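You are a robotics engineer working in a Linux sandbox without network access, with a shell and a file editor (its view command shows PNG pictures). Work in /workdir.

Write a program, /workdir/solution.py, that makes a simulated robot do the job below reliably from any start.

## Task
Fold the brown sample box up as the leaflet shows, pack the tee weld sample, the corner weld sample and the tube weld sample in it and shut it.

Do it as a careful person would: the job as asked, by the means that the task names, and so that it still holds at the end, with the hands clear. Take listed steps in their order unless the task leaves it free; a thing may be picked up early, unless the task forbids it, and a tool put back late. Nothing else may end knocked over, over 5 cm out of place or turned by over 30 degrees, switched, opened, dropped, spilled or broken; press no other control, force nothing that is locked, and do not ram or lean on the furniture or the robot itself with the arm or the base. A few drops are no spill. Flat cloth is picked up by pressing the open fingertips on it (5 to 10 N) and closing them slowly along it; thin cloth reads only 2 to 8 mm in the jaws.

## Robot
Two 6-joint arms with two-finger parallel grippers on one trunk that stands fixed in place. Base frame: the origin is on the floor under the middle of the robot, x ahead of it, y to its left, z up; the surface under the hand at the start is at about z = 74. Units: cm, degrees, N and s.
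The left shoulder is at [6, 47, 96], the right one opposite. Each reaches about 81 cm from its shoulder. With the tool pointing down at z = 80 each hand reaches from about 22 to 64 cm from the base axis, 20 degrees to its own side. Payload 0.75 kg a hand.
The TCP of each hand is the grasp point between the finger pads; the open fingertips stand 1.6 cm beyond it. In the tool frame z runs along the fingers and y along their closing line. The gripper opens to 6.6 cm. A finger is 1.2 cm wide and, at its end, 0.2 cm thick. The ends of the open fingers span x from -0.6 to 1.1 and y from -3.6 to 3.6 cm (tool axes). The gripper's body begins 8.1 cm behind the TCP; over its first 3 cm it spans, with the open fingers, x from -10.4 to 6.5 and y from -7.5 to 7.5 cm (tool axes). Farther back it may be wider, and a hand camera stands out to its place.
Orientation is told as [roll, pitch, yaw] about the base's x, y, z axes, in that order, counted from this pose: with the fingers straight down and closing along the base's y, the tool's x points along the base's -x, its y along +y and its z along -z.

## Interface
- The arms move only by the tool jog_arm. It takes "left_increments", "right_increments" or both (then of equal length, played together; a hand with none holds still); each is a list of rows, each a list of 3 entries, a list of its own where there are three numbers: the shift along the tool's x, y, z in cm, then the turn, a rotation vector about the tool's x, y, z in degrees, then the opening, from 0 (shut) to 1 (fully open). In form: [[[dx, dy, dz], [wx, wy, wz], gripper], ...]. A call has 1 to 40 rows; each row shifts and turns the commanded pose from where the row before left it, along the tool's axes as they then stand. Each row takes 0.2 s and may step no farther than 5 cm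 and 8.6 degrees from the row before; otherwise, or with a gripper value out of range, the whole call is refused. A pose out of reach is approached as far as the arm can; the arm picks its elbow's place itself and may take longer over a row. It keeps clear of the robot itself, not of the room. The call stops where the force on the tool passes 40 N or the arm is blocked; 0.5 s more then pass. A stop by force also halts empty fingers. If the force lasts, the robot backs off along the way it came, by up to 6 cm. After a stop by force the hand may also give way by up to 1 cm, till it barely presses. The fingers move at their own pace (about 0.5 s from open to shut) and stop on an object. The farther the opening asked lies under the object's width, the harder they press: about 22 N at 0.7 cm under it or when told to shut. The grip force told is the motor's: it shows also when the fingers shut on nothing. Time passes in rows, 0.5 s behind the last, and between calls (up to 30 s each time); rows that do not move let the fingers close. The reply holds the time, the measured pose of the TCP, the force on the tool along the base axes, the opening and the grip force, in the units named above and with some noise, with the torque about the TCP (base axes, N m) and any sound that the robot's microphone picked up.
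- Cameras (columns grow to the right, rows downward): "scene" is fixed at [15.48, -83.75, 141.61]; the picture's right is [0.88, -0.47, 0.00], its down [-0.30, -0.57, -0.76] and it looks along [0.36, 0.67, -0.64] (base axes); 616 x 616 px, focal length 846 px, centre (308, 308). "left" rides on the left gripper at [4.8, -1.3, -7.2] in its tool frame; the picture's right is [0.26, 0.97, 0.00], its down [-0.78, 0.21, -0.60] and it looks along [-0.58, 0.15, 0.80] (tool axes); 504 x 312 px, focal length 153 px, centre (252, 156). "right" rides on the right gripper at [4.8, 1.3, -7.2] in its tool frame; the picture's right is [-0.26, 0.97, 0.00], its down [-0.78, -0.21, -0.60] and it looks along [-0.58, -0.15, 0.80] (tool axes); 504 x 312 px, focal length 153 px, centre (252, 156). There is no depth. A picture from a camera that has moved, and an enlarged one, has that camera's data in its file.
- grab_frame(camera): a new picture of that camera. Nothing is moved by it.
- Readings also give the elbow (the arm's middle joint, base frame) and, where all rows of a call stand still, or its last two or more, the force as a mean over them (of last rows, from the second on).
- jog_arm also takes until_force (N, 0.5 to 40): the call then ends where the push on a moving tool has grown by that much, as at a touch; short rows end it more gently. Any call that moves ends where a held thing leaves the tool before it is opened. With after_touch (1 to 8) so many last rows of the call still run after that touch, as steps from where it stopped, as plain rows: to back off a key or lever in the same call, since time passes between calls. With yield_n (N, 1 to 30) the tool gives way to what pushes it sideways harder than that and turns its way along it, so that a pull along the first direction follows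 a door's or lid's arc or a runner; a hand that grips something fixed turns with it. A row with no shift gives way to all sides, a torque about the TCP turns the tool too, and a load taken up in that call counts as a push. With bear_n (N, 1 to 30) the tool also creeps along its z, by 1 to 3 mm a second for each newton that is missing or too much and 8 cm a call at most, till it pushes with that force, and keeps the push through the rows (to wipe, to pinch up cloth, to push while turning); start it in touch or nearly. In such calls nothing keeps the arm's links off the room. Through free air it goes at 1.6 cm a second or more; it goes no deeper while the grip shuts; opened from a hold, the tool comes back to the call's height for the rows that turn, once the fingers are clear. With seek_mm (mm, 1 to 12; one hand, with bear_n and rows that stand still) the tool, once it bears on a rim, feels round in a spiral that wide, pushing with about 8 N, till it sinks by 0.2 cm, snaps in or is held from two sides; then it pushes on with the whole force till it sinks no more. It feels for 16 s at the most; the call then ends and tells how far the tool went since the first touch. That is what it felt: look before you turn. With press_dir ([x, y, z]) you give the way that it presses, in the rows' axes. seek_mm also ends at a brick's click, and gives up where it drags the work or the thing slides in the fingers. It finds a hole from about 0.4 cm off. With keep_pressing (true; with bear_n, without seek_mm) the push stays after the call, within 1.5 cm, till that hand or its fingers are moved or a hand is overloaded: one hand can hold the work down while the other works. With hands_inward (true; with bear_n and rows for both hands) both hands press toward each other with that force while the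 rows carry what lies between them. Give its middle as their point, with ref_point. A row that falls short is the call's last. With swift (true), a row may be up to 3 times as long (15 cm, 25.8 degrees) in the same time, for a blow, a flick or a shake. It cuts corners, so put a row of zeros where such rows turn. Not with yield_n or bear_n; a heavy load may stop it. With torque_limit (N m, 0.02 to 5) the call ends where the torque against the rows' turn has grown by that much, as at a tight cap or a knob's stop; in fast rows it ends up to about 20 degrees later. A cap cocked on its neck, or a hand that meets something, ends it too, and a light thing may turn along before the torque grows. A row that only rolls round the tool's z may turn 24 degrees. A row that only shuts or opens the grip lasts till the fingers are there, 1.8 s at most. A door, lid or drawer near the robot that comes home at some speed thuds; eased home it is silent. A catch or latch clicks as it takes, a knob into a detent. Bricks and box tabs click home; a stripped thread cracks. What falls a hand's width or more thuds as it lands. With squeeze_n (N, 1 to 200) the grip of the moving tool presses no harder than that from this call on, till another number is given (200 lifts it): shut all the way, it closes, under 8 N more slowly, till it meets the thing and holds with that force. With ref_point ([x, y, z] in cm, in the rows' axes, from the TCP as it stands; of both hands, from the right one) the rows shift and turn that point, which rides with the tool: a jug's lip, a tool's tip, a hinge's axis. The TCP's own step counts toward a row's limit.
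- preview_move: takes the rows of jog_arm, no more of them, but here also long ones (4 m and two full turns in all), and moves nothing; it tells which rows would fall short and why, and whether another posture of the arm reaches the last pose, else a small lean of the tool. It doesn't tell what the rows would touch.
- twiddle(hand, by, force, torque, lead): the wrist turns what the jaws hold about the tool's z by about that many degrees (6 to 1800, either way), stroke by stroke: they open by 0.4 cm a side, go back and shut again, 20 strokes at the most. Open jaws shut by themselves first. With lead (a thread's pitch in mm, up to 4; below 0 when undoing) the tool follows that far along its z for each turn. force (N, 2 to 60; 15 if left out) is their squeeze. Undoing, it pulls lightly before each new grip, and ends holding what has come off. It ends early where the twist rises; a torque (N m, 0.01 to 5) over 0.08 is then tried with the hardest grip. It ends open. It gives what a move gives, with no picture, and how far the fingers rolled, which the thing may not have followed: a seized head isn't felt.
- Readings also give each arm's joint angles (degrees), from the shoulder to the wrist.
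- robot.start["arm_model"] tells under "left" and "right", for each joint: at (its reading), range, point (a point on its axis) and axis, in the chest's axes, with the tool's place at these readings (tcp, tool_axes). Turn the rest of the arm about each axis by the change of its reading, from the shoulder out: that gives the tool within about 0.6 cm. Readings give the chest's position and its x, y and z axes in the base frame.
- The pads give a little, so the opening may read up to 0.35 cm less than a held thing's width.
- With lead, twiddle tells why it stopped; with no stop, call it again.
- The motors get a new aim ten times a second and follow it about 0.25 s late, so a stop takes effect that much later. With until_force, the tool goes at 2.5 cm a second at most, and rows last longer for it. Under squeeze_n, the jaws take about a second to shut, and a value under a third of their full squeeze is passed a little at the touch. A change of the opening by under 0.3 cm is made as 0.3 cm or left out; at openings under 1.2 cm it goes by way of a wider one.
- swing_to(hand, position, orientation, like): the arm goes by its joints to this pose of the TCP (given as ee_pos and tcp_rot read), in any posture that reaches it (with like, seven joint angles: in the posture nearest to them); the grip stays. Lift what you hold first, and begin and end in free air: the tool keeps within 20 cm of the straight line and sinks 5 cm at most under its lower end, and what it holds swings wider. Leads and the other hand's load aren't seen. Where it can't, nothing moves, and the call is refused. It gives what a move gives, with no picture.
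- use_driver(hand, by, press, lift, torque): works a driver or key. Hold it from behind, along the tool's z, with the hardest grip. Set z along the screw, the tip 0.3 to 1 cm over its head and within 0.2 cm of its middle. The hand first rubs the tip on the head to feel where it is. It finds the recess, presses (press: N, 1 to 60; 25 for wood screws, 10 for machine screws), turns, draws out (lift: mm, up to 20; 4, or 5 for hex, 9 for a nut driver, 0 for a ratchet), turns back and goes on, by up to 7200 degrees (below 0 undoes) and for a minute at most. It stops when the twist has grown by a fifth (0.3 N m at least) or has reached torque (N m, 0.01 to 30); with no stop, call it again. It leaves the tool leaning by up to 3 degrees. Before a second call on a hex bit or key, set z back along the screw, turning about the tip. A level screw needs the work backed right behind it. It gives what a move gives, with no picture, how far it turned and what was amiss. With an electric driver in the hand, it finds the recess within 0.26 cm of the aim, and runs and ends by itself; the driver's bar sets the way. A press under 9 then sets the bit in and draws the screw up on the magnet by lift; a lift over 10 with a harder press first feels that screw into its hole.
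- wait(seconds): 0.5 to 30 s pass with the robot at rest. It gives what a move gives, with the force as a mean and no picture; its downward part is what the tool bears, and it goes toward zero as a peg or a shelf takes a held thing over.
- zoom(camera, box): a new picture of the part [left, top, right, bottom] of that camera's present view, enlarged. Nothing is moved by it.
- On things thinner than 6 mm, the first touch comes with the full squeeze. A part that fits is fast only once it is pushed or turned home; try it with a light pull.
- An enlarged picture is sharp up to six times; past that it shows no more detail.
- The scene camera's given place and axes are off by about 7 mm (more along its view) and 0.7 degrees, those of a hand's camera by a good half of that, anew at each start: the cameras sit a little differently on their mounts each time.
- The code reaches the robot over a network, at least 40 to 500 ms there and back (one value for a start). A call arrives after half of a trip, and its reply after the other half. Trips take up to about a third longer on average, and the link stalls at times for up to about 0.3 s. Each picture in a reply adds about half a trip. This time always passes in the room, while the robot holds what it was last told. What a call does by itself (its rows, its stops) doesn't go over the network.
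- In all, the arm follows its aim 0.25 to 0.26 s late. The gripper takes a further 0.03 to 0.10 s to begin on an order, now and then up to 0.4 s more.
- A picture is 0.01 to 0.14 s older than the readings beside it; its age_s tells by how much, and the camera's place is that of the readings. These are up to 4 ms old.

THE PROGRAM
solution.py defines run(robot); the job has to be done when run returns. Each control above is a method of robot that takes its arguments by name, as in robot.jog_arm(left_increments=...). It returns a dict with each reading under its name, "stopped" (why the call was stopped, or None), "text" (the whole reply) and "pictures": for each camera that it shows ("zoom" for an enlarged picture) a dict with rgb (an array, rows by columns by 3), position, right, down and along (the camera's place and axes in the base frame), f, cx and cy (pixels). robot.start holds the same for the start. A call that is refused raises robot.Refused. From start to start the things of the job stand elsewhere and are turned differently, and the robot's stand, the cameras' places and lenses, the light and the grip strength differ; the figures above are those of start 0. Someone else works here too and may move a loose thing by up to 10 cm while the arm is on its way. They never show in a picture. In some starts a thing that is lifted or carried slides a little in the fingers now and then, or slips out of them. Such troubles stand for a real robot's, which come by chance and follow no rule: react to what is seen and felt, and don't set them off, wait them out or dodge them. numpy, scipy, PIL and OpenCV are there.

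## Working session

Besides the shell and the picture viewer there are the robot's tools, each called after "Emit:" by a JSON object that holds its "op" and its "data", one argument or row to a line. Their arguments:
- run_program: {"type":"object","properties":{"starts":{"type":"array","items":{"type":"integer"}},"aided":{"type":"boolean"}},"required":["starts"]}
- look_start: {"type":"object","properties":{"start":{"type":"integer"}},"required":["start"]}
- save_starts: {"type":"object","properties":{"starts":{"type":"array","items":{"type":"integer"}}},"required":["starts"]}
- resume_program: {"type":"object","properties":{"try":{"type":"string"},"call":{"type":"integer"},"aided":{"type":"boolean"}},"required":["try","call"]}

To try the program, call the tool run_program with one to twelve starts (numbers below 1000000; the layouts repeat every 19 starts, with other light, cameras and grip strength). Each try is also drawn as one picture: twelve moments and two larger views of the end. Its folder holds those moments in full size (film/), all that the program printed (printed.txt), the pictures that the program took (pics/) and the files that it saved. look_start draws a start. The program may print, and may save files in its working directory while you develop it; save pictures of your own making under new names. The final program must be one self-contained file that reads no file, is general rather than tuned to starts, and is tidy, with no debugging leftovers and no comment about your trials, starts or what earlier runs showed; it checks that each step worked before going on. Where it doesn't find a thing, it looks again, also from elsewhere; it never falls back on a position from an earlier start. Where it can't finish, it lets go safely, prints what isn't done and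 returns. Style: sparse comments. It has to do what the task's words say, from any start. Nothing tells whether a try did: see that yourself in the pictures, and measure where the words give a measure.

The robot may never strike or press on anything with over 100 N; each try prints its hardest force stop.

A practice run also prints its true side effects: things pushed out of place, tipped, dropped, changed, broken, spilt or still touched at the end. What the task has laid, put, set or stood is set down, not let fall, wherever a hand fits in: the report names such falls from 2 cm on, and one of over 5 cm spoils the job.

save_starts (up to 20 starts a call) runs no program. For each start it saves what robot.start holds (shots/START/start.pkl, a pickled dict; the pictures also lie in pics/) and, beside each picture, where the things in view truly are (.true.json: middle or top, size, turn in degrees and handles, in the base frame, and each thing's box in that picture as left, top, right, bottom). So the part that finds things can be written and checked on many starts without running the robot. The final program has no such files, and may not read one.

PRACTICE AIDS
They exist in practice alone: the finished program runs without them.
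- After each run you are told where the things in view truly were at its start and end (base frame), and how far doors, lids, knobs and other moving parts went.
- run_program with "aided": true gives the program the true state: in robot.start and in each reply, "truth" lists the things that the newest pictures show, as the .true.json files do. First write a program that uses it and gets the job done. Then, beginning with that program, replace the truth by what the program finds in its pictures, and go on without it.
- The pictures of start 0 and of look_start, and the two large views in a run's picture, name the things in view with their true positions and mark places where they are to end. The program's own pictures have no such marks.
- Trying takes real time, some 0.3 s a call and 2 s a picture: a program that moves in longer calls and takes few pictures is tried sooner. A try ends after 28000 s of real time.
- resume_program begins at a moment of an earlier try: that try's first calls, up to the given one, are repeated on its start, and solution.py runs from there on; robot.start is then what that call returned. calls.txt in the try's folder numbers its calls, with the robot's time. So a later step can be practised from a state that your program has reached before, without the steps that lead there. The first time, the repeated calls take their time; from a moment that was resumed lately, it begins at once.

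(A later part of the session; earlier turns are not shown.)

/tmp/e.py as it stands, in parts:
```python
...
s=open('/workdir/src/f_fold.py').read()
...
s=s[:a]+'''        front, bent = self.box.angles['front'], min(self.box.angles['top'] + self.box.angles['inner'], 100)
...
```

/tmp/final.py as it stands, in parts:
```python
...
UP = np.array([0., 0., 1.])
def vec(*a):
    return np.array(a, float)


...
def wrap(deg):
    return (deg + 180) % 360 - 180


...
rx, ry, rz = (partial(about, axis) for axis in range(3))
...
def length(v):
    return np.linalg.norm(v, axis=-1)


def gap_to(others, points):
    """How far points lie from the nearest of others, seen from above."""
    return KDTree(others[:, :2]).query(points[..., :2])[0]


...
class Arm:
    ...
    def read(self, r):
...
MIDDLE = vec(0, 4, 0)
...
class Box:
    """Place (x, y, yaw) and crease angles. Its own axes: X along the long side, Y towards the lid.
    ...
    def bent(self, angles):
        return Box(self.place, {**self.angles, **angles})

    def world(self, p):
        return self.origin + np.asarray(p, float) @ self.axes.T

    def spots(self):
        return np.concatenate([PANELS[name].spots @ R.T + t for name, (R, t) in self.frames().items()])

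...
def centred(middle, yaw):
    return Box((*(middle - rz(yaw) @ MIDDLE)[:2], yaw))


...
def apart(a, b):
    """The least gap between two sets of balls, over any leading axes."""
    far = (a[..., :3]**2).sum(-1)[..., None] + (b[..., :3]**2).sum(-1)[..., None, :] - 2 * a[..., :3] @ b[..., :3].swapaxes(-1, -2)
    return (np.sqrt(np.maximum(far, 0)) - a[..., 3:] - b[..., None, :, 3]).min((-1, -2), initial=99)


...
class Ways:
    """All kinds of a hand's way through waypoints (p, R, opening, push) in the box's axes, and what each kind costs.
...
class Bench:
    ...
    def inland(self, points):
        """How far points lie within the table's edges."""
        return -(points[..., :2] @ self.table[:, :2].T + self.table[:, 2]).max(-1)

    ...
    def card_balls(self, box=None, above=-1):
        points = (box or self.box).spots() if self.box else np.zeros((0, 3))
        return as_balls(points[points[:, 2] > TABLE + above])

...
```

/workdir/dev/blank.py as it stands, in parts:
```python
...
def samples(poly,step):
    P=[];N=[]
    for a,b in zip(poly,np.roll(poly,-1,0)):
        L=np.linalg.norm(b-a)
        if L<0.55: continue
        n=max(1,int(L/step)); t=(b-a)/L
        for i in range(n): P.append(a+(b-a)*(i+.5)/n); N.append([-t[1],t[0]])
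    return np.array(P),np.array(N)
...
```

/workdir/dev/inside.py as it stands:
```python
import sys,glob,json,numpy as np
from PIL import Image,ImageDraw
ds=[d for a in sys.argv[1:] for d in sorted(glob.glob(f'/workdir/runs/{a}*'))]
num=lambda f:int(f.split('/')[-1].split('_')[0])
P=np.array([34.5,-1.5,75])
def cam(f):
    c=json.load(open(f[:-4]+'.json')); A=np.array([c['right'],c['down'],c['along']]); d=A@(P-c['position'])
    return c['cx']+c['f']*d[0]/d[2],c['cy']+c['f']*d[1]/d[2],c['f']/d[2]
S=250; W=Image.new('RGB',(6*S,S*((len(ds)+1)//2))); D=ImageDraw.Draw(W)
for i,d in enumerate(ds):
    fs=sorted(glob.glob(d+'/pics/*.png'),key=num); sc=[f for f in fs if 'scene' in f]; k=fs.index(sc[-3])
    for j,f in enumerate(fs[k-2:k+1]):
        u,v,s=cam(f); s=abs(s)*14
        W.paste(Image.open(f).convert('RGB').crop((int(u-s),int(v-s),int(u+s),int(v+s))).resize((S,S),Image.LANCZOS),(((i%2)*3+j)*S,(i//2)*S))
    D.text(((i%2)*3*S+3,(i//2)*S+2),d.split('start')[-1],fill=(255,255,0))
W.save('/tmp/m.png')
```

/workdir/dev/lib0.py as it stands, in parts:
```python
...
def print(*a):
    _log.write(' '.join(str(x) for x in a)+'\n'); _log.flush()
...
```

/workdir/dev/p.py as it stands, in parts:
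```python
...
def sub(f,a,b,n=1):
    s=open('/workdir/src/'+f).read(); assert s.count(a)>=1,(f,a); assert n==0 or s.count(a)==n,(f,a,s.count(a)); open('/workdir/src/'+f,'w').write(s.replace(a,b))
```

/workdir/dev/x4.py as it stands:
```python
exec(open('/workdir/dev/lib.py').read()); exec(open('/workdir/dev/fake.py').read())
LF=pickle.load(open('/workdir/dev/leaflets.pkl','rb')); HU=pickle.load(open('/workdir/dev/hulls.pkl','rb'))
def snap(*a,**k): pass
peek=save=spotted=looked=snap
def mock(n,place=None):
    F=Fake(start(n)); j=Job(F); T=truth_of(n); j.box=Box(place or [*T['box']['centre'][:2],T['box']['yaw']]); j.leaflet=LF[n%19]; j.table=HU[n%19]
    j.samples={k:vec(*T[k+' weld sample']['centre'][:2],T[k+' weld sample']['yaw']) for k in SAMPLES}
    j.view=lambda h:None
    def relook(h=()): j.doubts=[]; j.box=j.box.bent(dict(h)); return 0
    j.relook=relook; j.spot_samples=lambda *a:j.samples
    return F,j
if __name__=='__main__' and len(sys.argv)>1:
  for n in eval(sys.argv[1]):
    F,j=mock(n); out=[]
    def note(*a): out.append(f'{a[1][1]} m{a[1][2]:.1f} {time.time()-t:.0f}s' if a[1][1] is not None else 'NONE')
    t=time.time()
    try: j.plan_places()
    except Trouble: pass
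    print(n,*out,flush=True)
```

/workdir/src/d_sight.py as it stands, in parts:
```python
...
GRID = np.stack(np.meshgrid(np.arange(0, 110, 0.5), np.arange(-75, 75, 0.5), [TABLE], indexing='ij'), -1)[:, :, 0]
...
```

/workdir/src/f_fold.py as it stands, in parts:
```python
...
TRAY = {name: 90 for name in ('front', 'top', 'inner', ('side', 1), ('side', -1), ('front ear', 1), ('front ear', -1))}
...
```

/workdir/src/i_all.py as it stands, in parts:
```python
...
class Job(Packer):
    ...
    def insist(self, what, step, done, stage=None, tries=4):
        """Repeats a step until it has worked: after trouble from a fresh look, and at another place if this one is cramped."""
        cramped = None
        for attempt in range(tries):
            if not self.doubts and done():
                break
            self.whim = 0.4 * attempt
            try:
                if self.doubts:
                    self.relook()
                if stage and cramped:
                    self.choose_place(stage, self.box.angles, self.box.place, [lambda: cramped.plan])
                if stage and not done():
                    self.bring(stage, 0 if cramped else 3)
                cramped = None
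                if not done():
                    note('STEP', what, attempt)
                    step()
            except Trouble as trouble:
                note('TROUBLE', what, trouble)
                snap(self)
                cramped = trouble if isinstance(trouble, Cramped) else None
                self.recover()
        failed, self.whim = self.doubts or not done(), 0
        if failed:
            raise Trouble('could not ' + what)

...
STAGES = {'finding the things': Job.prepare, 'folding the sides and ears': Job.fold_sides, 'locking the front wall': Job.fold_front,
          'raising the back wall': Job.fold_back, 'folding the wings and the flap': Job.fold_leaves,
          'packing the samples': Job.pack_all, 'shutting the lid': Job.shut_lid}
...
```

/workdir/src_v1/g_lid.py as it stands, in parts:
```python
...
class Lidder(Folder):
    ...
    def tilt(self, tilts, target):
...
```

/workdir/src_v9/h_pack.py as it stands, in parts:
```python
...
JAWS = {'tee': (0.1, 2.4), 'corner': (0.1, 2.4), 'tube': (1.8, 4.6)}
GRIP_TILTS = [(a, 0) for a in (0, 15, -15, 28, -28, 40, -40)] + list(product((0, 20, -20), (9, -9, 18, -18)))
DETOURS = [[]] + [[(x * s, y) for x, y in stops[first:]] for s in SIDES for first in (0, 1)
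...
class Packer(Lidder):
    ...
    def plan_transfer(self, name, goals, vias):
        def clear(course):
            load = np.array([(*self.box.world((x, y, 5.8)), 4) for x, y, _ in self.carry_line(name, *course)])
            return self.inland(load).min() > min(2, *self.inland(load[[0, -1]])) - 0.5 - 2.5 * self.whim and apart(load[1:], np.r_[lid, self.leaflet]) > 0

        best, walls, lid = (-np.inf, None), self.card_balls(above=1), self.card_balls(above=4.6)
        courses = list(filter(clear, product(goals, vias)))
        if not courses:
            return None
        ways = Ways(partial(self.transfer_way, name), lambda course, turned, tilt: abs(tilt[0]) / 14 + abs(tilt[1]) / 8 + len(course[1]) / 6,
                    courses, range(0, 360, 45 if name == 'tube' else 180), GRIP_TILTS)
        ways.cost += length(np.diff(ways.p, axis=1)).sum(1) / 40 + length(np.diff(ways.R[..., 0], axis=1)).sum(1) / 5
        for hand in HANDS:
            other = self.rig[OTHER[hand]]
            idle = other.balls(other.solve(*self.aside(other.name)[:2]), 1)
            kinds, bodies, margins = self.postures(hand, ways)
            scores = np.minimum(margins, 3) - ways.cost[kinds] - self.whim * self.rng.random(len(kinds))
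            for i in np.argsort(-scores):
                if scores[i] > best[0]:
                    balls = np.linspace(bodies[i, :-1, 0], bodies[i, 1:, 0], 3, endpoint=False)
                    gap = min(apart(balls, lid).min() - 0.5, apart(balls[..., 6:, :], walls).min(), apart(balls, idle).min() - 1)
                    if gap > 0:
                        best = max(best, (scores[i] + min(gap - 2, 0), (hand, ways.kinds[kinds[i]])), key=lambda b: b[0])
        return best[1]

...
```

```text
truly, at the start (base frame, cm): brown sample box middle [39.4, -1.7, 74.1], turned 58.0 degrees; tee weld sample middle [52.8, 22.2, 75.0], turned 81.0 degrees; brown sample box inside top [39.3, -1.6, 74.3], turned 58.0 degrees; corner weld sample middle [34.3, 20.8, 75.0], turned 90.0 degrees; tube weld sample middle [44.7, -22.8, 75.0], turned 49.0 degrees; brown sample box right lid wing middle [32.0, 14.7, 74.1], turned to 0.0 degrees (shut 90.0, open 0.0); brown sample box right back ear middle [38.8, 11.7, 74.1], turned to 0.0 degrees (shut 90.0, open 0.0); brown sample box right side middle [45.3, 7.7, 74.1], turned to 0.0 degrees (shut 90.0, open 0.0); brown sample box lid middle [26.9, 6.0, 74.1], turned to -0.0 degrees (shut 90.0, open 0.0); brown sample box back wall middle [32.9, 2.3, 74.1], turned to -0.0 degrees (shut 90.0, open 0.0); brown sample box lid flap middle [21.2, 9.5, 74.1], turned to -0.0 degrees (shut 90.0, open 0.0); brown sample box right front ear middle [51.8, 3.7, 74.1], turned to -0.0 degrees (shut 90.0, open 0.0); brown sample box left back ear middle [27.2, -7.2, 74.1], turned to 0.0 degrees (shut 90.0, open 0.0); brown sample box left side middle [33.6, -11.2, 74.1], turned to 0.0 degrees (shut 90.0, open 0.0); brown sample box left lid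 wing middle [21.4, -2.5, 74.1], turned to 0.0 degrees (shut 90.0, open 0.0); brown sample box left front ear middle [40.2, -15.2, 74.1], turned to 0.0 degrees (shut 90.0, open 0.0)
truly, at the end (base frame, cm): brown sample box inside top [34.9, -3.1, 74.3], turned -33.0 degrees; brown sample box wall top middle [31.9, -7.7, 78.1], turned to 79.1 degrees (shut 90.0, open 0.0); brown sample box front wall middle [31.7, -8.0, 76.1], turned to 89.3 degrees (shut 90.0, open 0.0); brown sample box inner wall middle [32.1, -7.4, 76.3], turned to 99.7 degrees (shut 90.0, open 0.0); brown sample box right side middle [42.5, -8.3, 76.1], turned to 89.8 degrees (shut 90.0, open 0.0); brown sample box lid middle [35.2, -2.6, 77.8], turned to 95.7 degrees (shut 90.0, open 0.0); brown sample box left side middle [27.3, 1.8, 76.1], turned to 91.7 degrees (shut 90.0, open 0.0); brown sample box back wall middle [38.0, 1.6, 76.1], turned to 87.1 degrees (shut 90.0, open 0.0)
truly, parts that move: brown sample box right lid wing turns from 90 (shut) to 0 (open) degrees: 0 at the start, 0 to 170.2 on the way, 97 at the end; brown sample box right back ear turns from 90 (shut) to 0 (open) degrees: 0 at the start, -40 to 172 on the way, 93.1 at the end; brown sample box right side turns from 90 (shut) to 0 (open) degrees: 0 at the start, 0 to 149.4 on the way, 89.8 at the end; brown sample box lid turns from 90 (shut) to 0 (open) degrees: -0 at the start, -2.9 to 95.7 on the way, 95.7 at the end; brown sample box back wall turns from 90 (shut) to 0 (open) degrees: -0 at the start, -0.9 to 90.8 on the way, 87.1 at the end; brown sample box lid flap turns from 90 (shut) to 0 (open) degrees: -0 at the start, -0 to 115.4 on the way, 83.7 at the end; brown sample box right front ear turns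 from 90 (shut) to 0 (open) degrees: -0 at the start, -40.1 to 167.2 on the way, 89.5 at the end; brown sample box left back ear turns from 90 (shut) to 0 (open) degrees: 0 at the start, -70.3 to 172 on the way, 92.8 at the end

start 1026: the program ran to its end; ended at 1004 s after 563 calls; force stops 0; side effects: none; picture: runs/113_start1026/film.png
truly, at the start (base frame, cm): brown sample box middle [51.7, -21.9, 74.1], turned 146.0 degrees; tee weld sample middle [28.5, -13.5, 75.0], turned 110.0 degrees; brown sample box inside top [51.6, -22.1, 74.3], turned 146.0 degrees; corner weld sample middle [38.0, 8.0, 75.0], turned 0.0 degrees; tube weld sample middle [26.1, -36.3, 75.0], turned -33.0 degrees; brown sample box right side middle [42.5, -15.7, 74.1], turned to 0.0 degrees (shut 90.0, open 0.0); brown sample box right front ear middle [46.8, -9.3, 74.1], turned to -0.0 degrees (shut 90.0, open 0.0); brown sample box right back ear middle [38.3, -22.0, 74.1], turned to 0.0 degrees (shut 90.0, open 0.0); brown sample box lid flap middle [39.8, -39.7, 74.1], turned to 0.0 degrees (shut 90.0, open 0.0); brown sample box lid middle [43.5, -34.1, 74.1], turned to -0.0 degrees (shut 90.0, open 0.0); brown sample box left lid wing middle [51.7, -40.0, 74.1], turned to 0.0 degrees (shut 90.0, open 0.0); brown sample box right lid wing middle [35.0, -28.7, 74.1], turned to 0.0 degrees (shut 90.0, open 0.0); brown sample box back wall middle [47.4, -28.3, 74.1], turned to -0.0 degrees (shut 90.0, open 0.0); brown sample box left back ear middle [56.7, -34.4, 74.1], turned to 0.0 degrees (shut 90.0, open 0.0); brown sample box front wall middle [56.0, -15.6, 74.1], turned to -0.0 degrees (shut 90.0, open 0.0); brown sample box wall top middle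 [57.2, -13.7, 74.1], turned to -0.0 degrees (shut 90.0, open 0.0)
truly, at the end (base frame, cm): brown sample box middle [33.7, -2.0, 74.1], turned -27.0 degrees; brown sample box inside top [33.7, -1.9, 74.3], turned -27.0 degrees; brown sample box wall top middle [31.2, -6.8, 78.1], turned to 79.3 degrees (shut 90.0, open 0.0); brown sample box front wall middle [31.1, -7.1, 76.1], turned to 89.3 degrees (shut 90.0, open 0.0); brown sample box inner wall middle [31.4, -6.5, 76.3], turned to 99.5 degrees (shut 90.0, open 0.0); brown sample box right side middle [41.8, -6.2, 76.1], turned to 91.4 degrees (shut 90.0, open 0.0); brown sample box lid middle [34.0, -1.4, 77.7], turned to 96.5 degrees (shut 90.0, open 0.0); brown sample box left side middle [25.6, 2.1, 76.1], turned to 91.0 degrees (shut 90.0, open 0.0); brown sample box back wall middle [36.3, 3.1, 76.1], turned to 87.1 degrees (shut 90.0, open 0.0)
truly, parts that move: brown sample box right side turns from 90 (shut) to 0 (open) degrees: 0 at the start, 0 to 158.7 on the way, 91.4 at the end; brown sample box right front ear turns from 90 (shut) to 0 (open) degrees: -0 at the start, -71.9 to 164 on the way, 89.5 at the end; brown sample box right back ear turns from 90 (shut) to 0 (open) degrees: 0 at the start, -71.9 to 172 on the way, 89.4 at the end; brown sample box lid flap turns from 90 (shut) to 0 (open) degrees: 0 at the start, 0 to 107.4 on the way, 82.8 at the end; brown sample box lid turns from 90 (shut) to 0 (open) degrees: -0 at the start, -4.3 to 96.5 on the way, 96.5 at the end; brown sample box left lid wing turns from 90 (shut) to 0 (open) degrees: 0 at the start, 0 to 171.1 on the way, 97.5 at the end; brown sample box right lid wing turns from 90 (shut) to 0 (open) degrees: 0 at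 the start, 0 to 172 on the way, 97.7 at the end; brown sample box back wall turns from 90 (shut) to 0 (open) degrees: -0 at the start, -0.8 to 91.1 on the way, 87.1 at the end

start 1036: the program ran to its end; ended at 884 s after 479 calls; force stops 0; side effects: none; picture: runs/113_start1036/film.png
truly, at the start (base frame, cm): brown sample box middle [40.6, 12.9, 74.1], turned -64.0 degrees; tee weld sample middle [35.9, 34.5, 75.0], turned 124.0 degrees; brown sample box inside top [40.7, 13.0, 74.3], turned -64.0 degrees; corner weld sample middle [24.6, 31.6, 75.0], turned -96.0 degrees; tube weld sample middle [52.8, -5.5, 75.0], turned -95.0 degrees; brown sample box inner wall middle [29.6, 7.6, 74.1], turned to 0.0 degrees (shut 90.0, open 0.0); brown sample box wall top middle [31.6, 8.6, 74.1], turned to -0.0 degrees (shut 90.0, open 0.0); brown sample box front wall middle [33.7, 9.6, 74.1], turned to -0.0 degrees (shut 90.0, open 0.0); brown sample box right front ear middle [38.4, -0.5, 74.1], turned to -0.0 degrees (shut 90.0, open 0.0); brown sample box right side middle [45.4, 2.9, 74.1], turned to 0.0 degrees (shut 90.0, open 0.0); brown sample box left front ear middle [28.8, 19.5, 74.1], turned to -0.0 degrees (shut 90.0, open 0.0); brown sample box left back ear middle [42.5, 26.2, 74.1], turned to 0.0 degrees (shut 90.0, open 0.0); brown sample box left side middle [35.7, 22.9, 74.1], turned to 0.0 degrees (shut 90.0, open 0.0); brown sample box left lid wing middle [49.7, 28.5, 74.1], turned to 0.0 degrees (shut 90.0, open 0.0); brown sample box back wall middle [47.4, 16.2, 74.1], turned to -0.0 degrees (shut 90.0, open 0.0); brown sample box right back ear middle [52.2, 6.2, 74.1], turned to 0.0 degrees (shut 90.0, open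 0.0)
truly, at the end (base frame, cm): brown sample box middle [36.1, 0.1, 74.1], turned -36.0 degrees; brown sample box inside top [36.2, 0.3, 74.3], turned -36.0 degrees; brown sample box left side middle [28.8, 5.5, 76.1], turned to 91.6 degrees (shut 90.0, open 0.0); brown sample box wall top middle [32.9, -4.2, 78.1], turned to 79.9 degrees (shut 90.0, open 0.0); brown sample box front wall middle [32.8, -4.4, 76.1], turned to 89.3 degrees (shut 90.0, open 0.0); brown sample box inner wall middle [33.2, -3.9, 76.3], turned to 98.9 degrees (shut 90.0, open 0.0); brown sample box back wall middle [39.5, 4.8, 76.1], turned to 87.1 degrees (shut 90.0, open 0.0); brown sample box lid flap middle [33.4, -3.5, 76.0], turned to 83.9 degrees (shut 90.0, open 0.0); brown sample box lid middle [36.5, 0.7, 77.8], turned to 95.5 degrees (shut 90.0, open 0.0); brown sample box right side middle [43.5, -5.3, 76.1], turned to 89.8 degrees (shut 90.0, open 0.0); brown sample box right lid wing middle [43.3, -4.5, 76.4], turned to 95.8 degrees (shut 90.0, open 0.0); sample box leaflet middle [62.1, 42.7, 87.3], turned -39.0 degrees
truly, parts that move: brown sample box inner wall turns from 90 (shut) to 0 (open) degrees: 0 at the start, 0 to 109.6 on the way, 98.9 at the end; brown sample box wall top turns from 90 (shut) to 0 (open) degrees: -0 at the start, -0 to 98.4 on the way, 79.9 at the end; brown sample box front wall turns from 90 (shut) to 0 (open) degrees: -0 at the start, -0.1 to 91.4 on the way, 89.3 at the end; brown sample box right front ear turns from 90 (shut) to 0 (open) degrees: -0 at the start, -57 to 166.6 on the way, 89.5 at the end; brown sample box right side turns from 90 (shut) to 0 (open) degrees: 0 at the start, -0.1 to 154.8 on the way, 89.8 at the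 end; brown sample box left front ear turns from 90 (shut) to 0 (open) degrees: -0 at the start, -69.9 to 166.3 on the way, 89.5 at the end; brown sample box left back ear turns from 90 (shut) to 0 (open) degrees: 0 at the start, -69.9 to 172 on the way, 97.2 at the end; brown sample box left side turns from 90 (shut) to 0 (open) degrees: 0 at the start, -0.2 to 157.7 on the way, 91.6 at the end
```

```bash
cd /workdir && wc -c runs/113_*/printed.txt | tail -1; python3 dev/ends.py 113; cp /tmp/m.png /tmp/m1.png; python3 dev/inside.py 113_; cat dev/x6.py; ls dev | tr '\n' ' '
```

```text
0 total
# whole job on the kinematic stand-in
import sys
args=sys.argv[1:]; sys.argv=sys.argv[:1]
exec(open('/workdir/dev/x4.py').read())
JAWS={k:(-1,v[1]) for k,v in JAWS.items()}
for n in eval(args[0]):
    F,j=mock(n); out=[]; t=time.time()
    def note(*a):
        if a[0].startswith('TROUBLE'): out.append(str(a[1:]))
        if len(args)>1: print(*a)
    def roll(orig=j.roll_front):
        orig(); j.box,j.locked=j.box.bent(TRAY),list(TRAY)
    j.roll_front=roll
    type(j).anchor=property(lambda s:None,lambda s,v:None)
    j.take_stock=lambda n:None; j.find_things=lambda:None; table_sides=lambda v:j.table
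    try:
        for name,st in STAGES.items(): st(j); L=np.array(F.log); out.append(f'{F.clock:.0f}:{L.min(0)[1:].round(0).astype(int)}'); F.log=[]
    except Trouble as e: out.append('GAVE UP '+str(e))
    print(n,f'{time.time()-t:.0f}s',*out,flush=True)
base.py blank.py ck.py dbg.py e1.py e10.py e11.py e2.py e3.py e31.py e32.py e4.py e5.py e6.py e7.py e70.py e8.py e9.py ends.py f1.py f2.py f3.py f3_air.py f4.py f5.py fake.py final.py final_subs.py final_v1.py g1.py g_lid_air.py geom.py h1.py h2.py hulls.pkl inside.py kin.py last.sh leaflets.pkl lg.sh lib.py lib0.py log.sh looks.py lr.sh mk.sh mock.py mont.py outl.py p.py pnp.py q1.py quiet.py rect.py rl.sh showlook.py showscene.py t1.py t10.py t11.py t2.py t3.py t4.py t5.py t6.py t7.py t8.py t9.py top.py tr.sh u1.py u2.py u3.py u4.py u5.py u6.py u7.py v1.py v2.py w1.py w2.py w3.py w4.py x1.py x2.py x20.py x21.py x3.py x30.py x33.py x34.py x35.py x4.py x5.py x6.py x7.py y1.py y2.py y3.py z1.py z2.py z3.py z4.py z5.py z6.py zoomat.py 
```

View /tmp/m1.png

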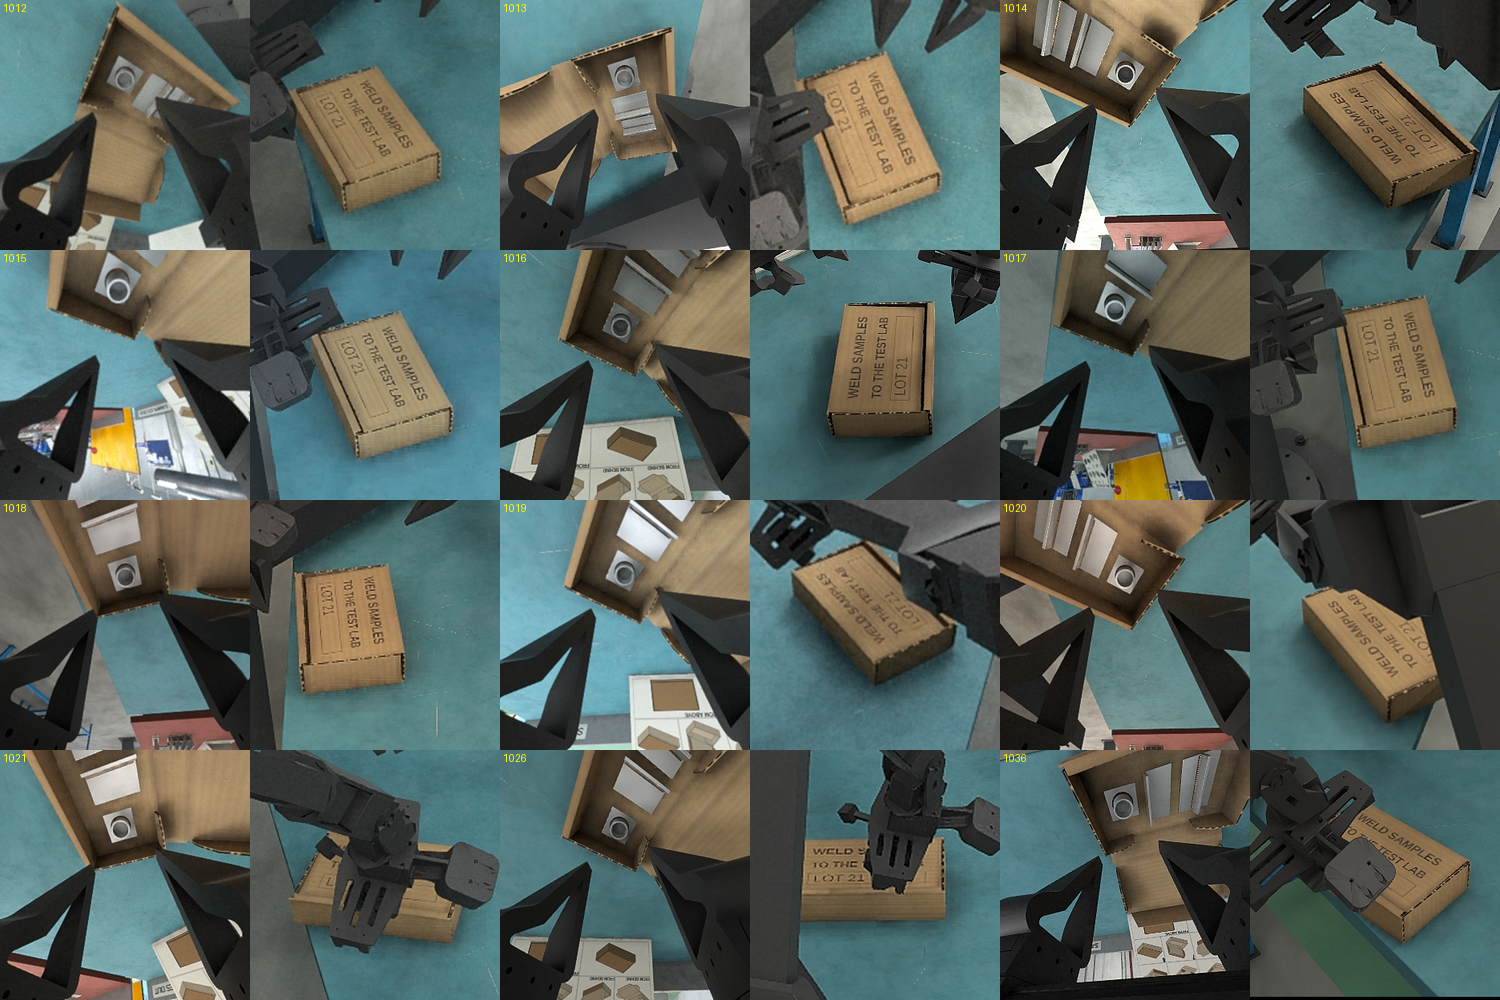

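View /tmp/m.png

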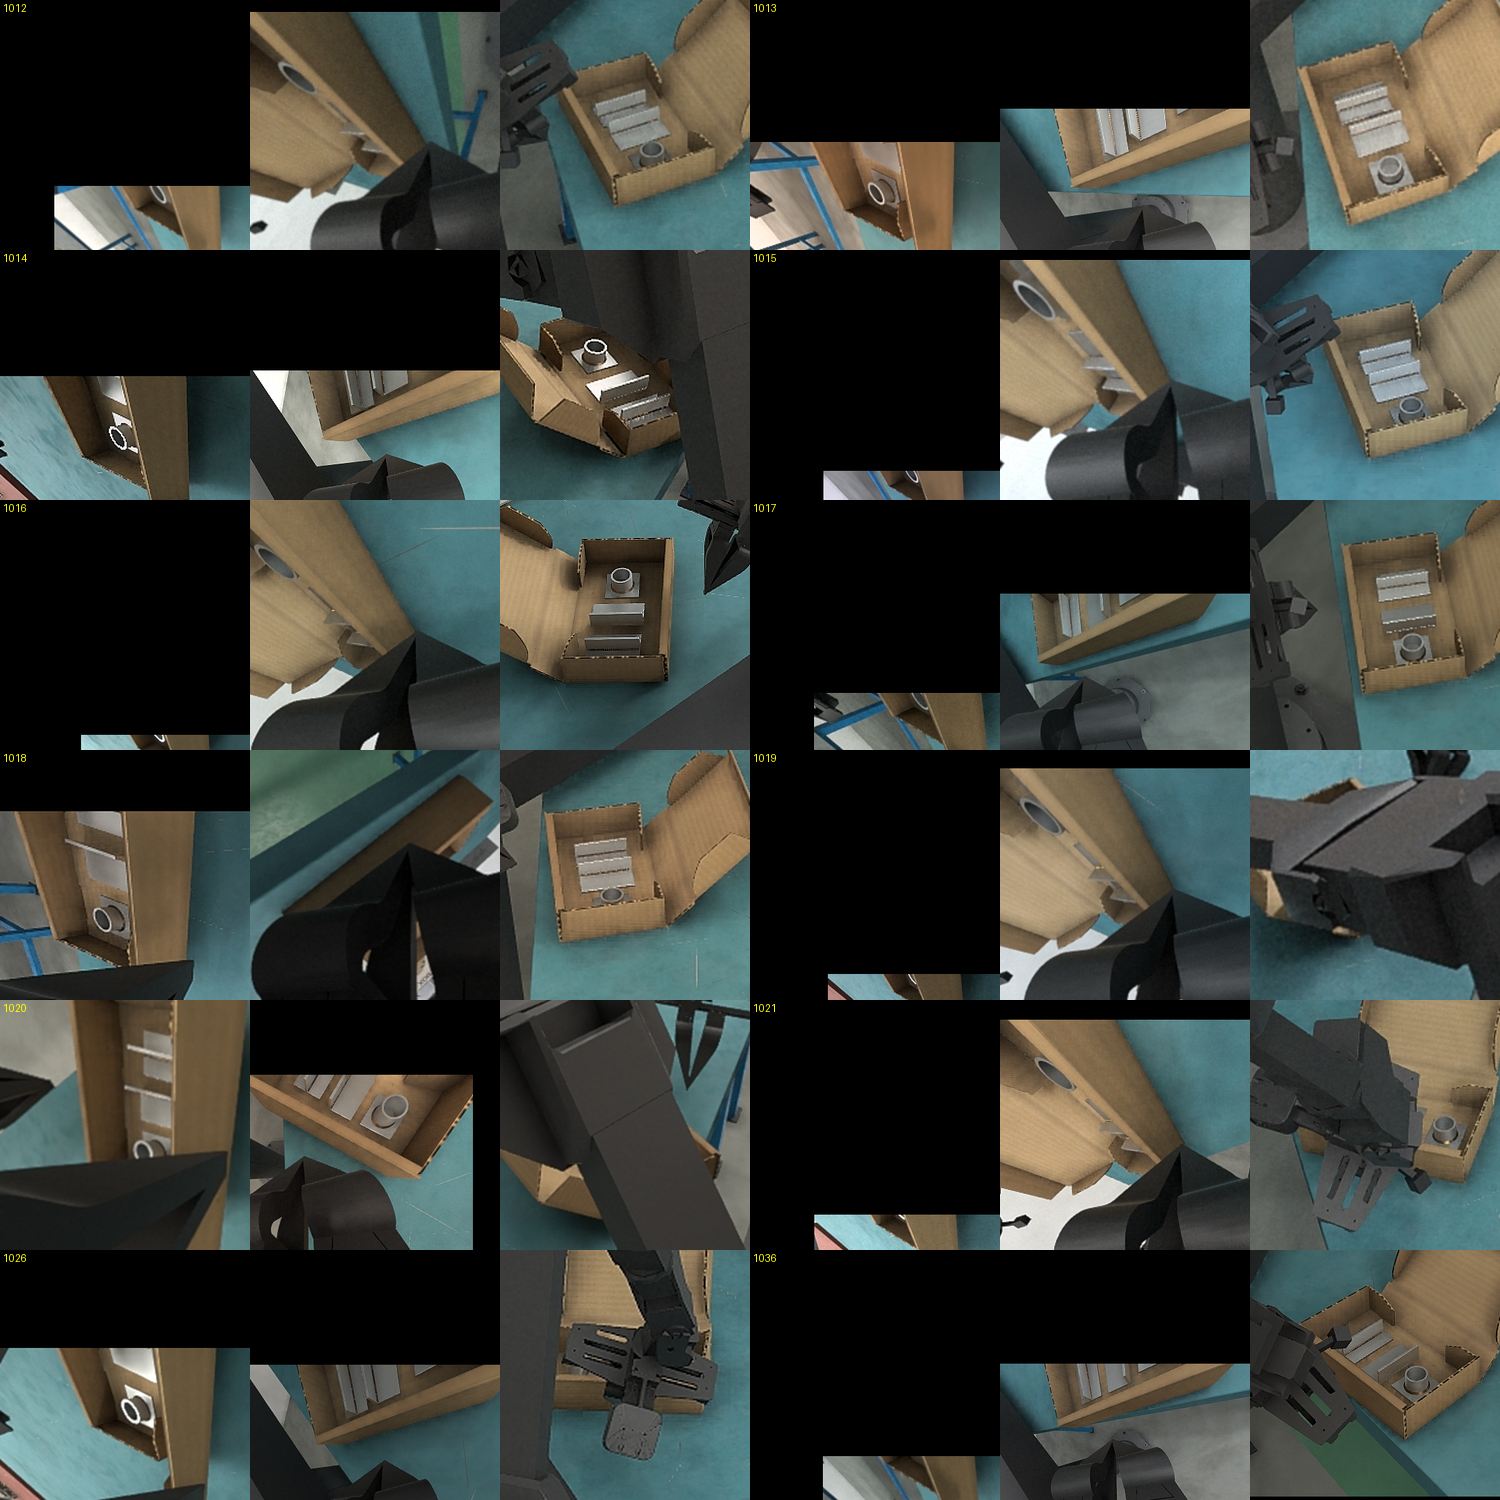

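```bash
cd /workdir && cat dev/x4.py dev/mock.py dev/fake.py | head -120; cat > /tmp/l.py <<'EOF'
import sys; sys.argv=sys.argv[:1]
exec(open('/workdir/dev/x4.py').read())
import cv2
W=np.full((4*330,5*260,3),255,np.uint8)
for n in range(19):
    F,j=mock(n); im=np.full((330,260,3),255,np.uint8)
    px=lambda p:(int(130-p[1]*1.7),int(320-(p[0]+10)*2.6*0.654))
    G=GRID[::2,::2].reshape(-1,3)
    for p in G[j.inland(G)>0]: cv2.circle(im,px(p),1,(220,220,170),-1)
    for p in j.box.spots(): cv2.circle(im,px(p),1,(40,100,170),-1)
    for p in j.leaflet: cv2.circle(im,px(p),2,(90,90,90),-1)
    for k,p in j.samples.items(): cv2.circle(im,px(p),4,(0,0,255),-1)
    for a in j.rig.arms.values(): cv2.circle(im,px(a.shoulder),6,(0,0,0),-1)
    cv2.putText(im,str(n),(5,110),0,0.7,(0,0,0),2)
    W[(n//5)*240:(n//5+1)*240,(n%5)*260:(n%5+1)*260]=im[90:]
cv2.imwrite('/tmp/m.png',W[:960])
EOF
python3 /tmp/l.py
```

```text
exec(open('/workdir/dev/lib.py').read()); exec(open('/workdir/dev/fake.py').read())
LF=pickle.load(open('/workdir/dev/leaflets.pkl','rb')); HU=pickle.load(open('/workdir/dev/hulls.pkl','rb'))
def snap(*a,**k): pass
peek=save=spotted=looked=snap
def mock(n,place=None):
    F=Fake(start(n)); j=Job(F); T=truth_of(n); j.box=Box(place or [*T['box']['centre'][:2],T['box']['yaw']]); j.leaflet=LF[n%19]; j.table=HU[n%19]
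    j.samples={k:vec(*T[k+' weld sample']['centre'][:2],T[k+' weld sample']['yaw']) for k in SAMPLES}
    j.view=lambda h:None
    def relook(h=()): j.doubts=[]; j.box=j.box.bent(dict(h)); return 0
    j.relook=relook; j.spot_samples=lambda *a:j.samples
    return F,j
if __name__=='__main__' and len(sys.argv)>1:
  for n in eval(sys.argv[1]):
    F,j=mock(n); out=[]
    def note(*a): out.append(f'{a[1][1]} m{a[1][2]:.1f} {time.time()-t:.0f}s' if a[1][1] is not None else 'NONE')
    t=time.time()
    try: j.plan_places()
    except Trouble: pass
    print(n,*out,flush=True)
exec(open('/workdir/dev/u6.py').read().split("if __name__")[0])
def angs(*a): return ''
def tparse(*a): return ''
def save(j,n): F.report(n)
def guard(f): return f
_n=note
def note(*a):
    if isinstance(a[0],str) and a[0] in ('share',): _n(*a)
F,j=mock(8,Packer,eval(sys.argv[2]) if len(sys.argv)>2 else None)
exec(open(sys.argv[1]).read()); run(j)
# kinematic stand-in for the robot: checks paths offline
class Fake:
    class Refused(Exception): pass
    verbose=False
    def __init__(s,S):
        s.start=S; s.arms={h:Arm(h,S) for h in HANDS}; s.cmd={h:a.told for h,a in s.arms.items()}; s.q={h:a.q for h,a in s.arms.items()}; s.g={h:1. for h in HANDS}; s.clock=0; s.log=[]
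    def reply(s):
        r=dict(s.start,clock=round(s.clock,1),stopped=None,text='')
        for h,a in s.arms.items():
            p,R=s.cmd[h]; q=s.q[h]; k=-a.side
            r[h+'_ee_pos']=list(p); r[h+'_tcp_rot']=Rotation.from_matrix(R@DOWN.T).as_euler('xyz',degrees=True); r[h+'_joint angles']=[k*q[0],q[1],0,q[2],k*q[3],q[4],k*q[5]]; r[h+'_finger_gap']=max(0.6,6.6*s.g[h]); r[h+'_grip_force']=0
        return r
    def jog_arm(s,**kw):
        rows={h:kw[h+'_increments'] for h in HANDS if h+'_increments' in kw}; n=len(next(iter(rows.values()))); assert all(len(r)==n for r in rows.values()) and 0<n<=40
        for i in range(n):
            for h in rows:
                d,w,g=rows[h][i]; k=3 if kw.get('swift') else 1; assert np.linalg.norm(d)<=5*k and np.linalg.norm(w)<=8.6*k and 0<=g<=1,(d,w,g)
                p,R=s.cmd[h]; s.cmd[h]=(p+R@d,R@turn(w)); s.g[h]=g; a=s.arms[h]; q=a.ik(s.cmd[h][0]+s.cmd[h][1]@TIP,s.cmd[h][1],s.q[h]); assert q is not None; s.q[h]=q
                if a.ease(q)<2 and s.verbose: print('  EASE',h,q.round(0),s.cmd[h][0].round(0),kw.get('swift'))
            B={h:s.arms[h].balls(s.q[h],s.g[h]) for h in HANDS}
            s.log.append((s.clock+.2*i,apart(*B.values()),*[s.arms[h].ease(s.q[h]) for h in HANDS],*[(B[h][6:,2]-B[h][6:,3]).min()-74 for h in HANDS]))
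        s.clock+=.2*n+.7; return s.reply()
    def grab_frame(s,camera): return s.reply()
    def zoom(s,**k): return s.reply()
    def wait(s,seconds): s.clock+=seconds; return s.reply()
    def report(s,tag=''):
        if s.log: L=np.array(s.log); print(f'{tag:14s} t={s.clock:.0f} apart/easeL/easeR/lowL/lowR',L.min(0)[1:].round(1)); s.log=[]
```

View /tmp/m.png

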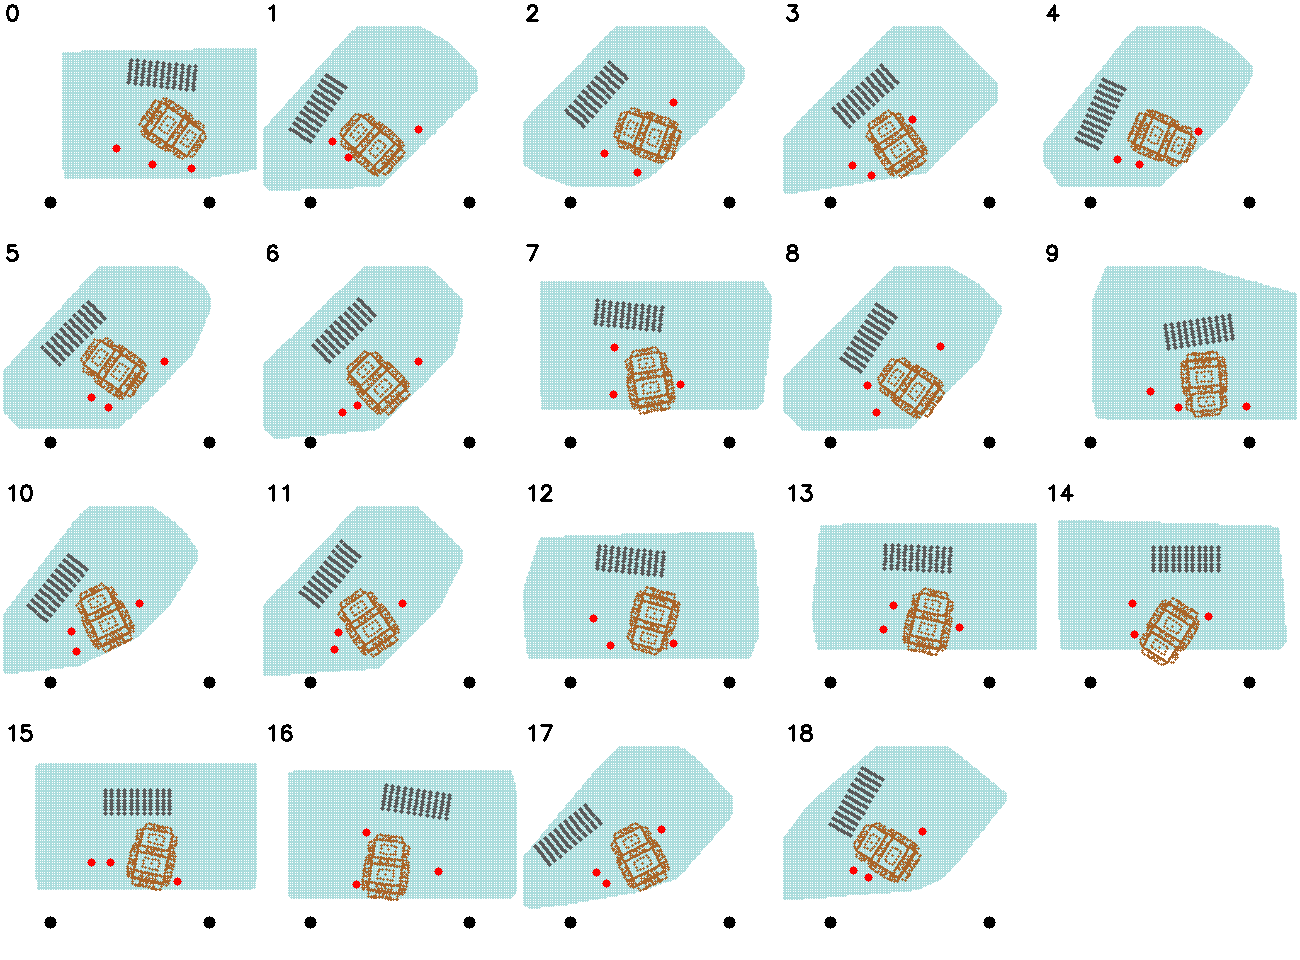

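```bash
cd /workdir && cat > dev/x40.py <<'EOF'
# whole job on the kinematic stand-in, on made-up layouts
import sys,traceback
args=sys.argv[1:]; sys.argv=sys.argv[:1]
exec(open('/workdir/dev/x4.py').read())
JAWS={k:(-1,v[1]) for k,v in JAWS.items()}
def made(seed):
    r=np.random.default_rng(seed); n=seed%19; F,j=mock(n); b0,l0,t0,s0=j.box,j.leaflet.copy(),j.table.copy(),dict(j.samples)
    while True:
        d=vec(r.uniform(-2.5,2.5),r.uniform(-5,5),0)
        j.table=t0.copy(); j.table[:,2]-=t0[:,:2]@d[:2]
        j.box=centred(b0.world(MIDDLE)+d+vec(*r.uniform(-3,3,2),0),wrap(b0.place[2]+r.uniform(-15,15)+180*(r.random()<0.3)))
        c=l0[:,:3].mean(0); j.leaflet=np.c_[(l0[:,:3]-c)@rz(r.uniform(-8,8)).T+c+d+vec(*r.uniform(-3,3,2),0),l0[:,3]]
        j.samples={k:vec(*(p[:2]+d[:2]+r.uniform(-4,4,2)),r.uniform(-180,180)) for k,p in s0.items()}
        P=np.array(list(j.samples.values()))
        if apart(j.card_balls(),j.leaflet)>0.5 and gap_to(j.box.spots(),P).min()>4.5 and j.inland(P).min()>3.5 and P[:,0].min()>22 and gap_to(j.leaflet,P).min()>8 and min(length(P[a,:2]-P[b,:2]) for a,b in((0,1),(0,2),(1,2)))>8.5 and j.inland(j.box.spots()).min()>-7 and j.box.spots()[:,0].min()>17: break
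    if seed>=10000:
        j.table[:,1]*=-1; j.leaflet[:,1]*=-1; j.box=Box(j.box.place*[1,-1,-1]+[0,0,180]); j.samples={k:p*[1,-1,-1] for k,p in j.samples.items()}
    return F,j
if args:
  for n in eval(args[0]):
    F,j=made(n); out=[]; t=time.time()
    def note(*a):
        if a[0].startswith('TROUBLE'): out.append(str(a[1:]))
        if len(args)>1: print(*a)
    def roll(orig=j.roll_front):
        orig(); j.box,j.locked=j.box.bent(TRAY),list(TRAY)
    j.roll_front=roll
    type(j).anchor=property(lambda s:None,lambda s,v:None)
    j.take_stock=lambda n:None; j.find_things=lambda:None; table_sides=lambda v:j.table
    try:
        for name,st in STAGES.items(): st(j)
        out.append(f'OK {F.clock:.0f}')
    except Trouble as e: out.append('GAVE UP '+str(e))
    except Exception: out.append('CRASH '+traceback.format_exc()[-400:])
    print(n,n%19,f'{time.time()-t:.0f}s',*out,flush=True)
EOF
export OMP_NUM_THREADS=1 OPENBLAS_NUM_THREADS=1
(python3 dev/x40.py "range(0,114,2)" > /tmp/a.txt 2>&1 &  python3 dev/x40.py "range(1,114,2)" > /tmp/b.txt 2>&1; wait); cat /tmp/a.txt /tmp/b.txt | grep -c "OK"; cat /tmp/a.txt /tmp/b.txt | grep -v "s OK" | cut -c1-300
```

```text
Still running in the background as job /tmp/bash_jobs.1000/4ea3900c488f (pid 24062).
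```

```bash
wc -l /tmp/a.txt /tmp/b.txt; cat /tmp/a.txt /tmp/b.txt | grep -c "OK"; cat /tmp/a.txt /tmp/b.txt | grep -v "s OK" | cut -c1-300; tail -2 /tmp/a.txt /tmp/b.txt | cut -c1-100
```

```text
  51 /tmp/a.txt
  40 /tmp/b.txt
  91 total
88
17 17 155s ('put the tube sample aside', Trouble('no hand can reach the tube sample')) ('put the tube sample aside', Trouble('no hand can reach the tube sample')) ('pack the tube sample', Trouble('no hand can reach the tube sample')) ('pack the tube sample', Trouble('no hand can reach the tube sampl
55 17 167s ('put the tube sample aside', Trouble('no hand can reach the tube sample')) ('put the tube sample aside', Trouble('no hand can reach the tube sample')) ('put the tube sample aside', Trouble('no hand can reach the tube sample')) ('put the tube sample aside', Trouble('no hand can reach the 
75 18 153s ('put the tube sample aside', Trouble('no hand can reach the tube sample')) ('put the tube sample aside', Trouble('no hand can reach the tube sample')) ('put the tube sample aside', Trouble('no hand can reach the tube sample')) ('put the tube sample aside', Trouble('no hand can reach the tail: option used in invalid context -- 2
```

```bash
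cd /workdir; grep -v "s OK" /tmp/b.txt | sed 's/(.*)//' ; sort -k3 -n -r /tmp/a.txt /tmp/b.txt | cut -c1-40 | head -8; cat > /tmp/l.py <<'EOF'
import sys; sys.argv=sys.argv[:1]
exec(open('/workdir/dev/x40.py').read())
for n in (17,55,75):
    F,j=made(n); print(n,j.box.place.round(1),{k:v.round(0) for k,v in j.samples.items()},[length(j.samples['tube'][:2]-a.shoulder[:2]).round(1) for a in j.rig.arms.values()])
for n in range(19):
    F,j=mock(n); print(n,[min(length(p[:2]-a.shoulder[:2]) for a in j.rig.arms.values()).round(0) for p in j.samples.values()],end='; ')
EOF
python3 /tmp/l.py
```

```text
17 17 155s  GAVE UP could not pack the tube sample
55 17 167s  GAVE UP could not pack the tube sample
75 18 153s  GAVE UP could not pack the tube sample
55 17 167s ('put the tube sample aside',
17 17 155s ('put the tube sample aside',
75 18 153s ('put the tube sample aside',
31 12 45s OK 632
50 12 44s OK 646
30 11 43s OK 620
67 10 42s OK 638
40 2 42s OK 644
17 [ 50.6  10.  118.3] {'tee': array([  38.,   34., -124.]), 'corner': array([33., 25., 19.]), 'tube': array([  66.,   -5., -132.])} [np.float64(79.5), np.float64(73.4)]
55 [ 41.    6.4 -63.2] {'tee': array([37., 34., 37.]), 'corner': array([  27.,   28., -151.]), 'tube': array([66., -3.,  3.])} [np.float64(78.1), np.float64(75.0)]
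75 [ 48.4  10.4 -30.9] {'tee': array([ 32.,  27., 107.]), 'corner': array([41., 35., 68.]), 'tube': array([ 64.,  -2., 117.])} [np.float64(76.1), np.float64(73.2)]
0 [np.float64(40.0), np.float64(50.0), np.float64(23.0)]; 1 [np.float64(38.0), np.float64(35.0), np.float64(52.0)]; 2 [np.float64(43.0), np.float64(36.0), np.float64(68.0)]; 3 [np.float64(29.0), np.float64(26.0), np.float64(67.0)]; 4 [np.float64(30.0), np.float64(37.0), np.float64(52.0)]; 5 [np.float64(40.0), np.float64(36.0), np.float64(55.0)]; 6 [np.float64(36.0), np.float64(26.0), np.float64(57.0)]; 7 [np.float64(38.0), np.float64(62.0), np.float64(45.0)]; 8 [np.float64(40.0), np.float64(32.0), np.float64(64.0)]; 9 [np.float64(47.0), np.float64(47.0), np.float64(22.0)]; 10 [np.float64(32.0), np.float64(24.0), np.float64(63.0)]; 11 [np.float64(34.0), np.float64(24.0), np.float64(61.0)]; 12 [np.float64(32.0), np.float64(40.0), np.float64(40.0)]; 13 [np.float64(44.0), np.float64(59.0), np.float64(37.0)]; 14 [np.float64(53.0), np.float64(39.0), np.float64(46.0)]; 15 [np.float64(43.0), np.float64(50.0), np.float64(31.0)]; 16 [np.float64(63.0), np.float64(35.0), np.float64(35.0)]; 17 [np.float64(33.0), np.float64(32.0), np.float64(68.0)]; 18 [np.float64(35.0), np.float64(34.0), np.float64(67.0)]; 
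```

```bash
cd /workdir; sleep 420; wc -l /tmp/a.txt /tmp/b.txt; cat /tmp/a.txt /tmp/b.txt | grep -v "s OK" | sed 's/(.*)//'; cat > /tmp/p6.py <<'EOF'
exec(open('/workdir/dev/p.py').read())
sub('h_pack.py', "for a in (0, 15, -15, 28, -28, 40, -40)]", "for a in (0, 15, -15, 28, -28, 40, -40, 52, -52)]")
sub('h_pack.py', """        ways = Ways(partial(self.transfer_way, name), lambda course, turned, tilt: abs(tilt[0]) / 14 + abs(tilt[1]) / 8 + len(course[1]) / 6,
""", """        ways = Ways(partial(self.transfer_way, name),
                    lambda course, turned, tilt: abs(tilt[0]) / 14 + abs(tilt[1]) / 8 + len(course[1]) / 6 + 5 * (abs(tilt[0]) > 45),
""")
sub('i_all.py', """                note('TROUBLE', what, trouble)
""", """                note('TROUBLE', what, trouble)
                print('Trouble in trying to %s: %s.' % (what, trouble))
""")
EOF
python3 /tmp/p6.py; cat dev/lib.py | head -20
```

```text
  57 /tmp/a.txt
  54 /tmp/b.txt
 111 total
17 17 155s  GAVE UP could not pack the tube sample
55 17 167s  GAVE UP could not pack the tube sample
75 18 153s  GAVE UP could not pack the tube sample
import sys,os,glob,pickle,json
def note(*a): print(*a)
for _f in sorted(glob.glob('/workdir/src/*.py')): exec(compile(open(_f).read().replace('angle > 155','angle > 955'),_f,'exec'))
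np.set_printoptions(precision=2,suppress=True,linewidth=200)
def start(n): return pickle.load(open(f'/workdir/shots/{n}/start.pkl','rb'))
def newest(): return max(glob.glob('/workdir/runs/*'),key=os.path.getmtime)
import time
def truth_of(n):
    t=json.load(open(f'/workdir/shots/{n}/pics/000_scene.true.json'))['things']
    for k in ('left','right'): t+=json.load(open(f'/workdir/shots/{n}/pics/000_{k}.true.json'))['things']
    return {x['name'].replace('brown sample box ','').replace('brown sample box','box'):x for x in t}
def draw(v,box,k=1):
    im=cv2.resize(v.rgb.astype(np.uint8),None,fx=k,fy=k,interpolation=cv2.INTER_CUBIC)
    i,f,uv,n,_=v.outline(box.frames()); off,ok=v.edges(uv,n,2)
    for u,o,g in zip(uv,off,ok): cv2.circle(im,(int(u[0]*k),int(u[1]*k)),1,(0,255,0) if g and abs(o)<1.2 else (255,0,0),-1)
    return im
def sheet(ims,cols,w=None,path='/tmp/m.png'):
    if w: ims=[cv2.resize(i,(w,int(i.shape[0]*w/i.shape[1])),interpolation=cv2.INTER_AREA) for i in ims]
    H=max(i.shape[0] for i in ims);W=max(i.shape[1] for i in ims); out=np.zeros((H*((len(ims)+cols-1)//cols),W*cols,3),np.uint8)
    for k,i in enumerate(ims): out[k//cols*H:k//cols*H+i.shape[0],k%cols*W:k%cols*W+i.shape[1]]=i
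```

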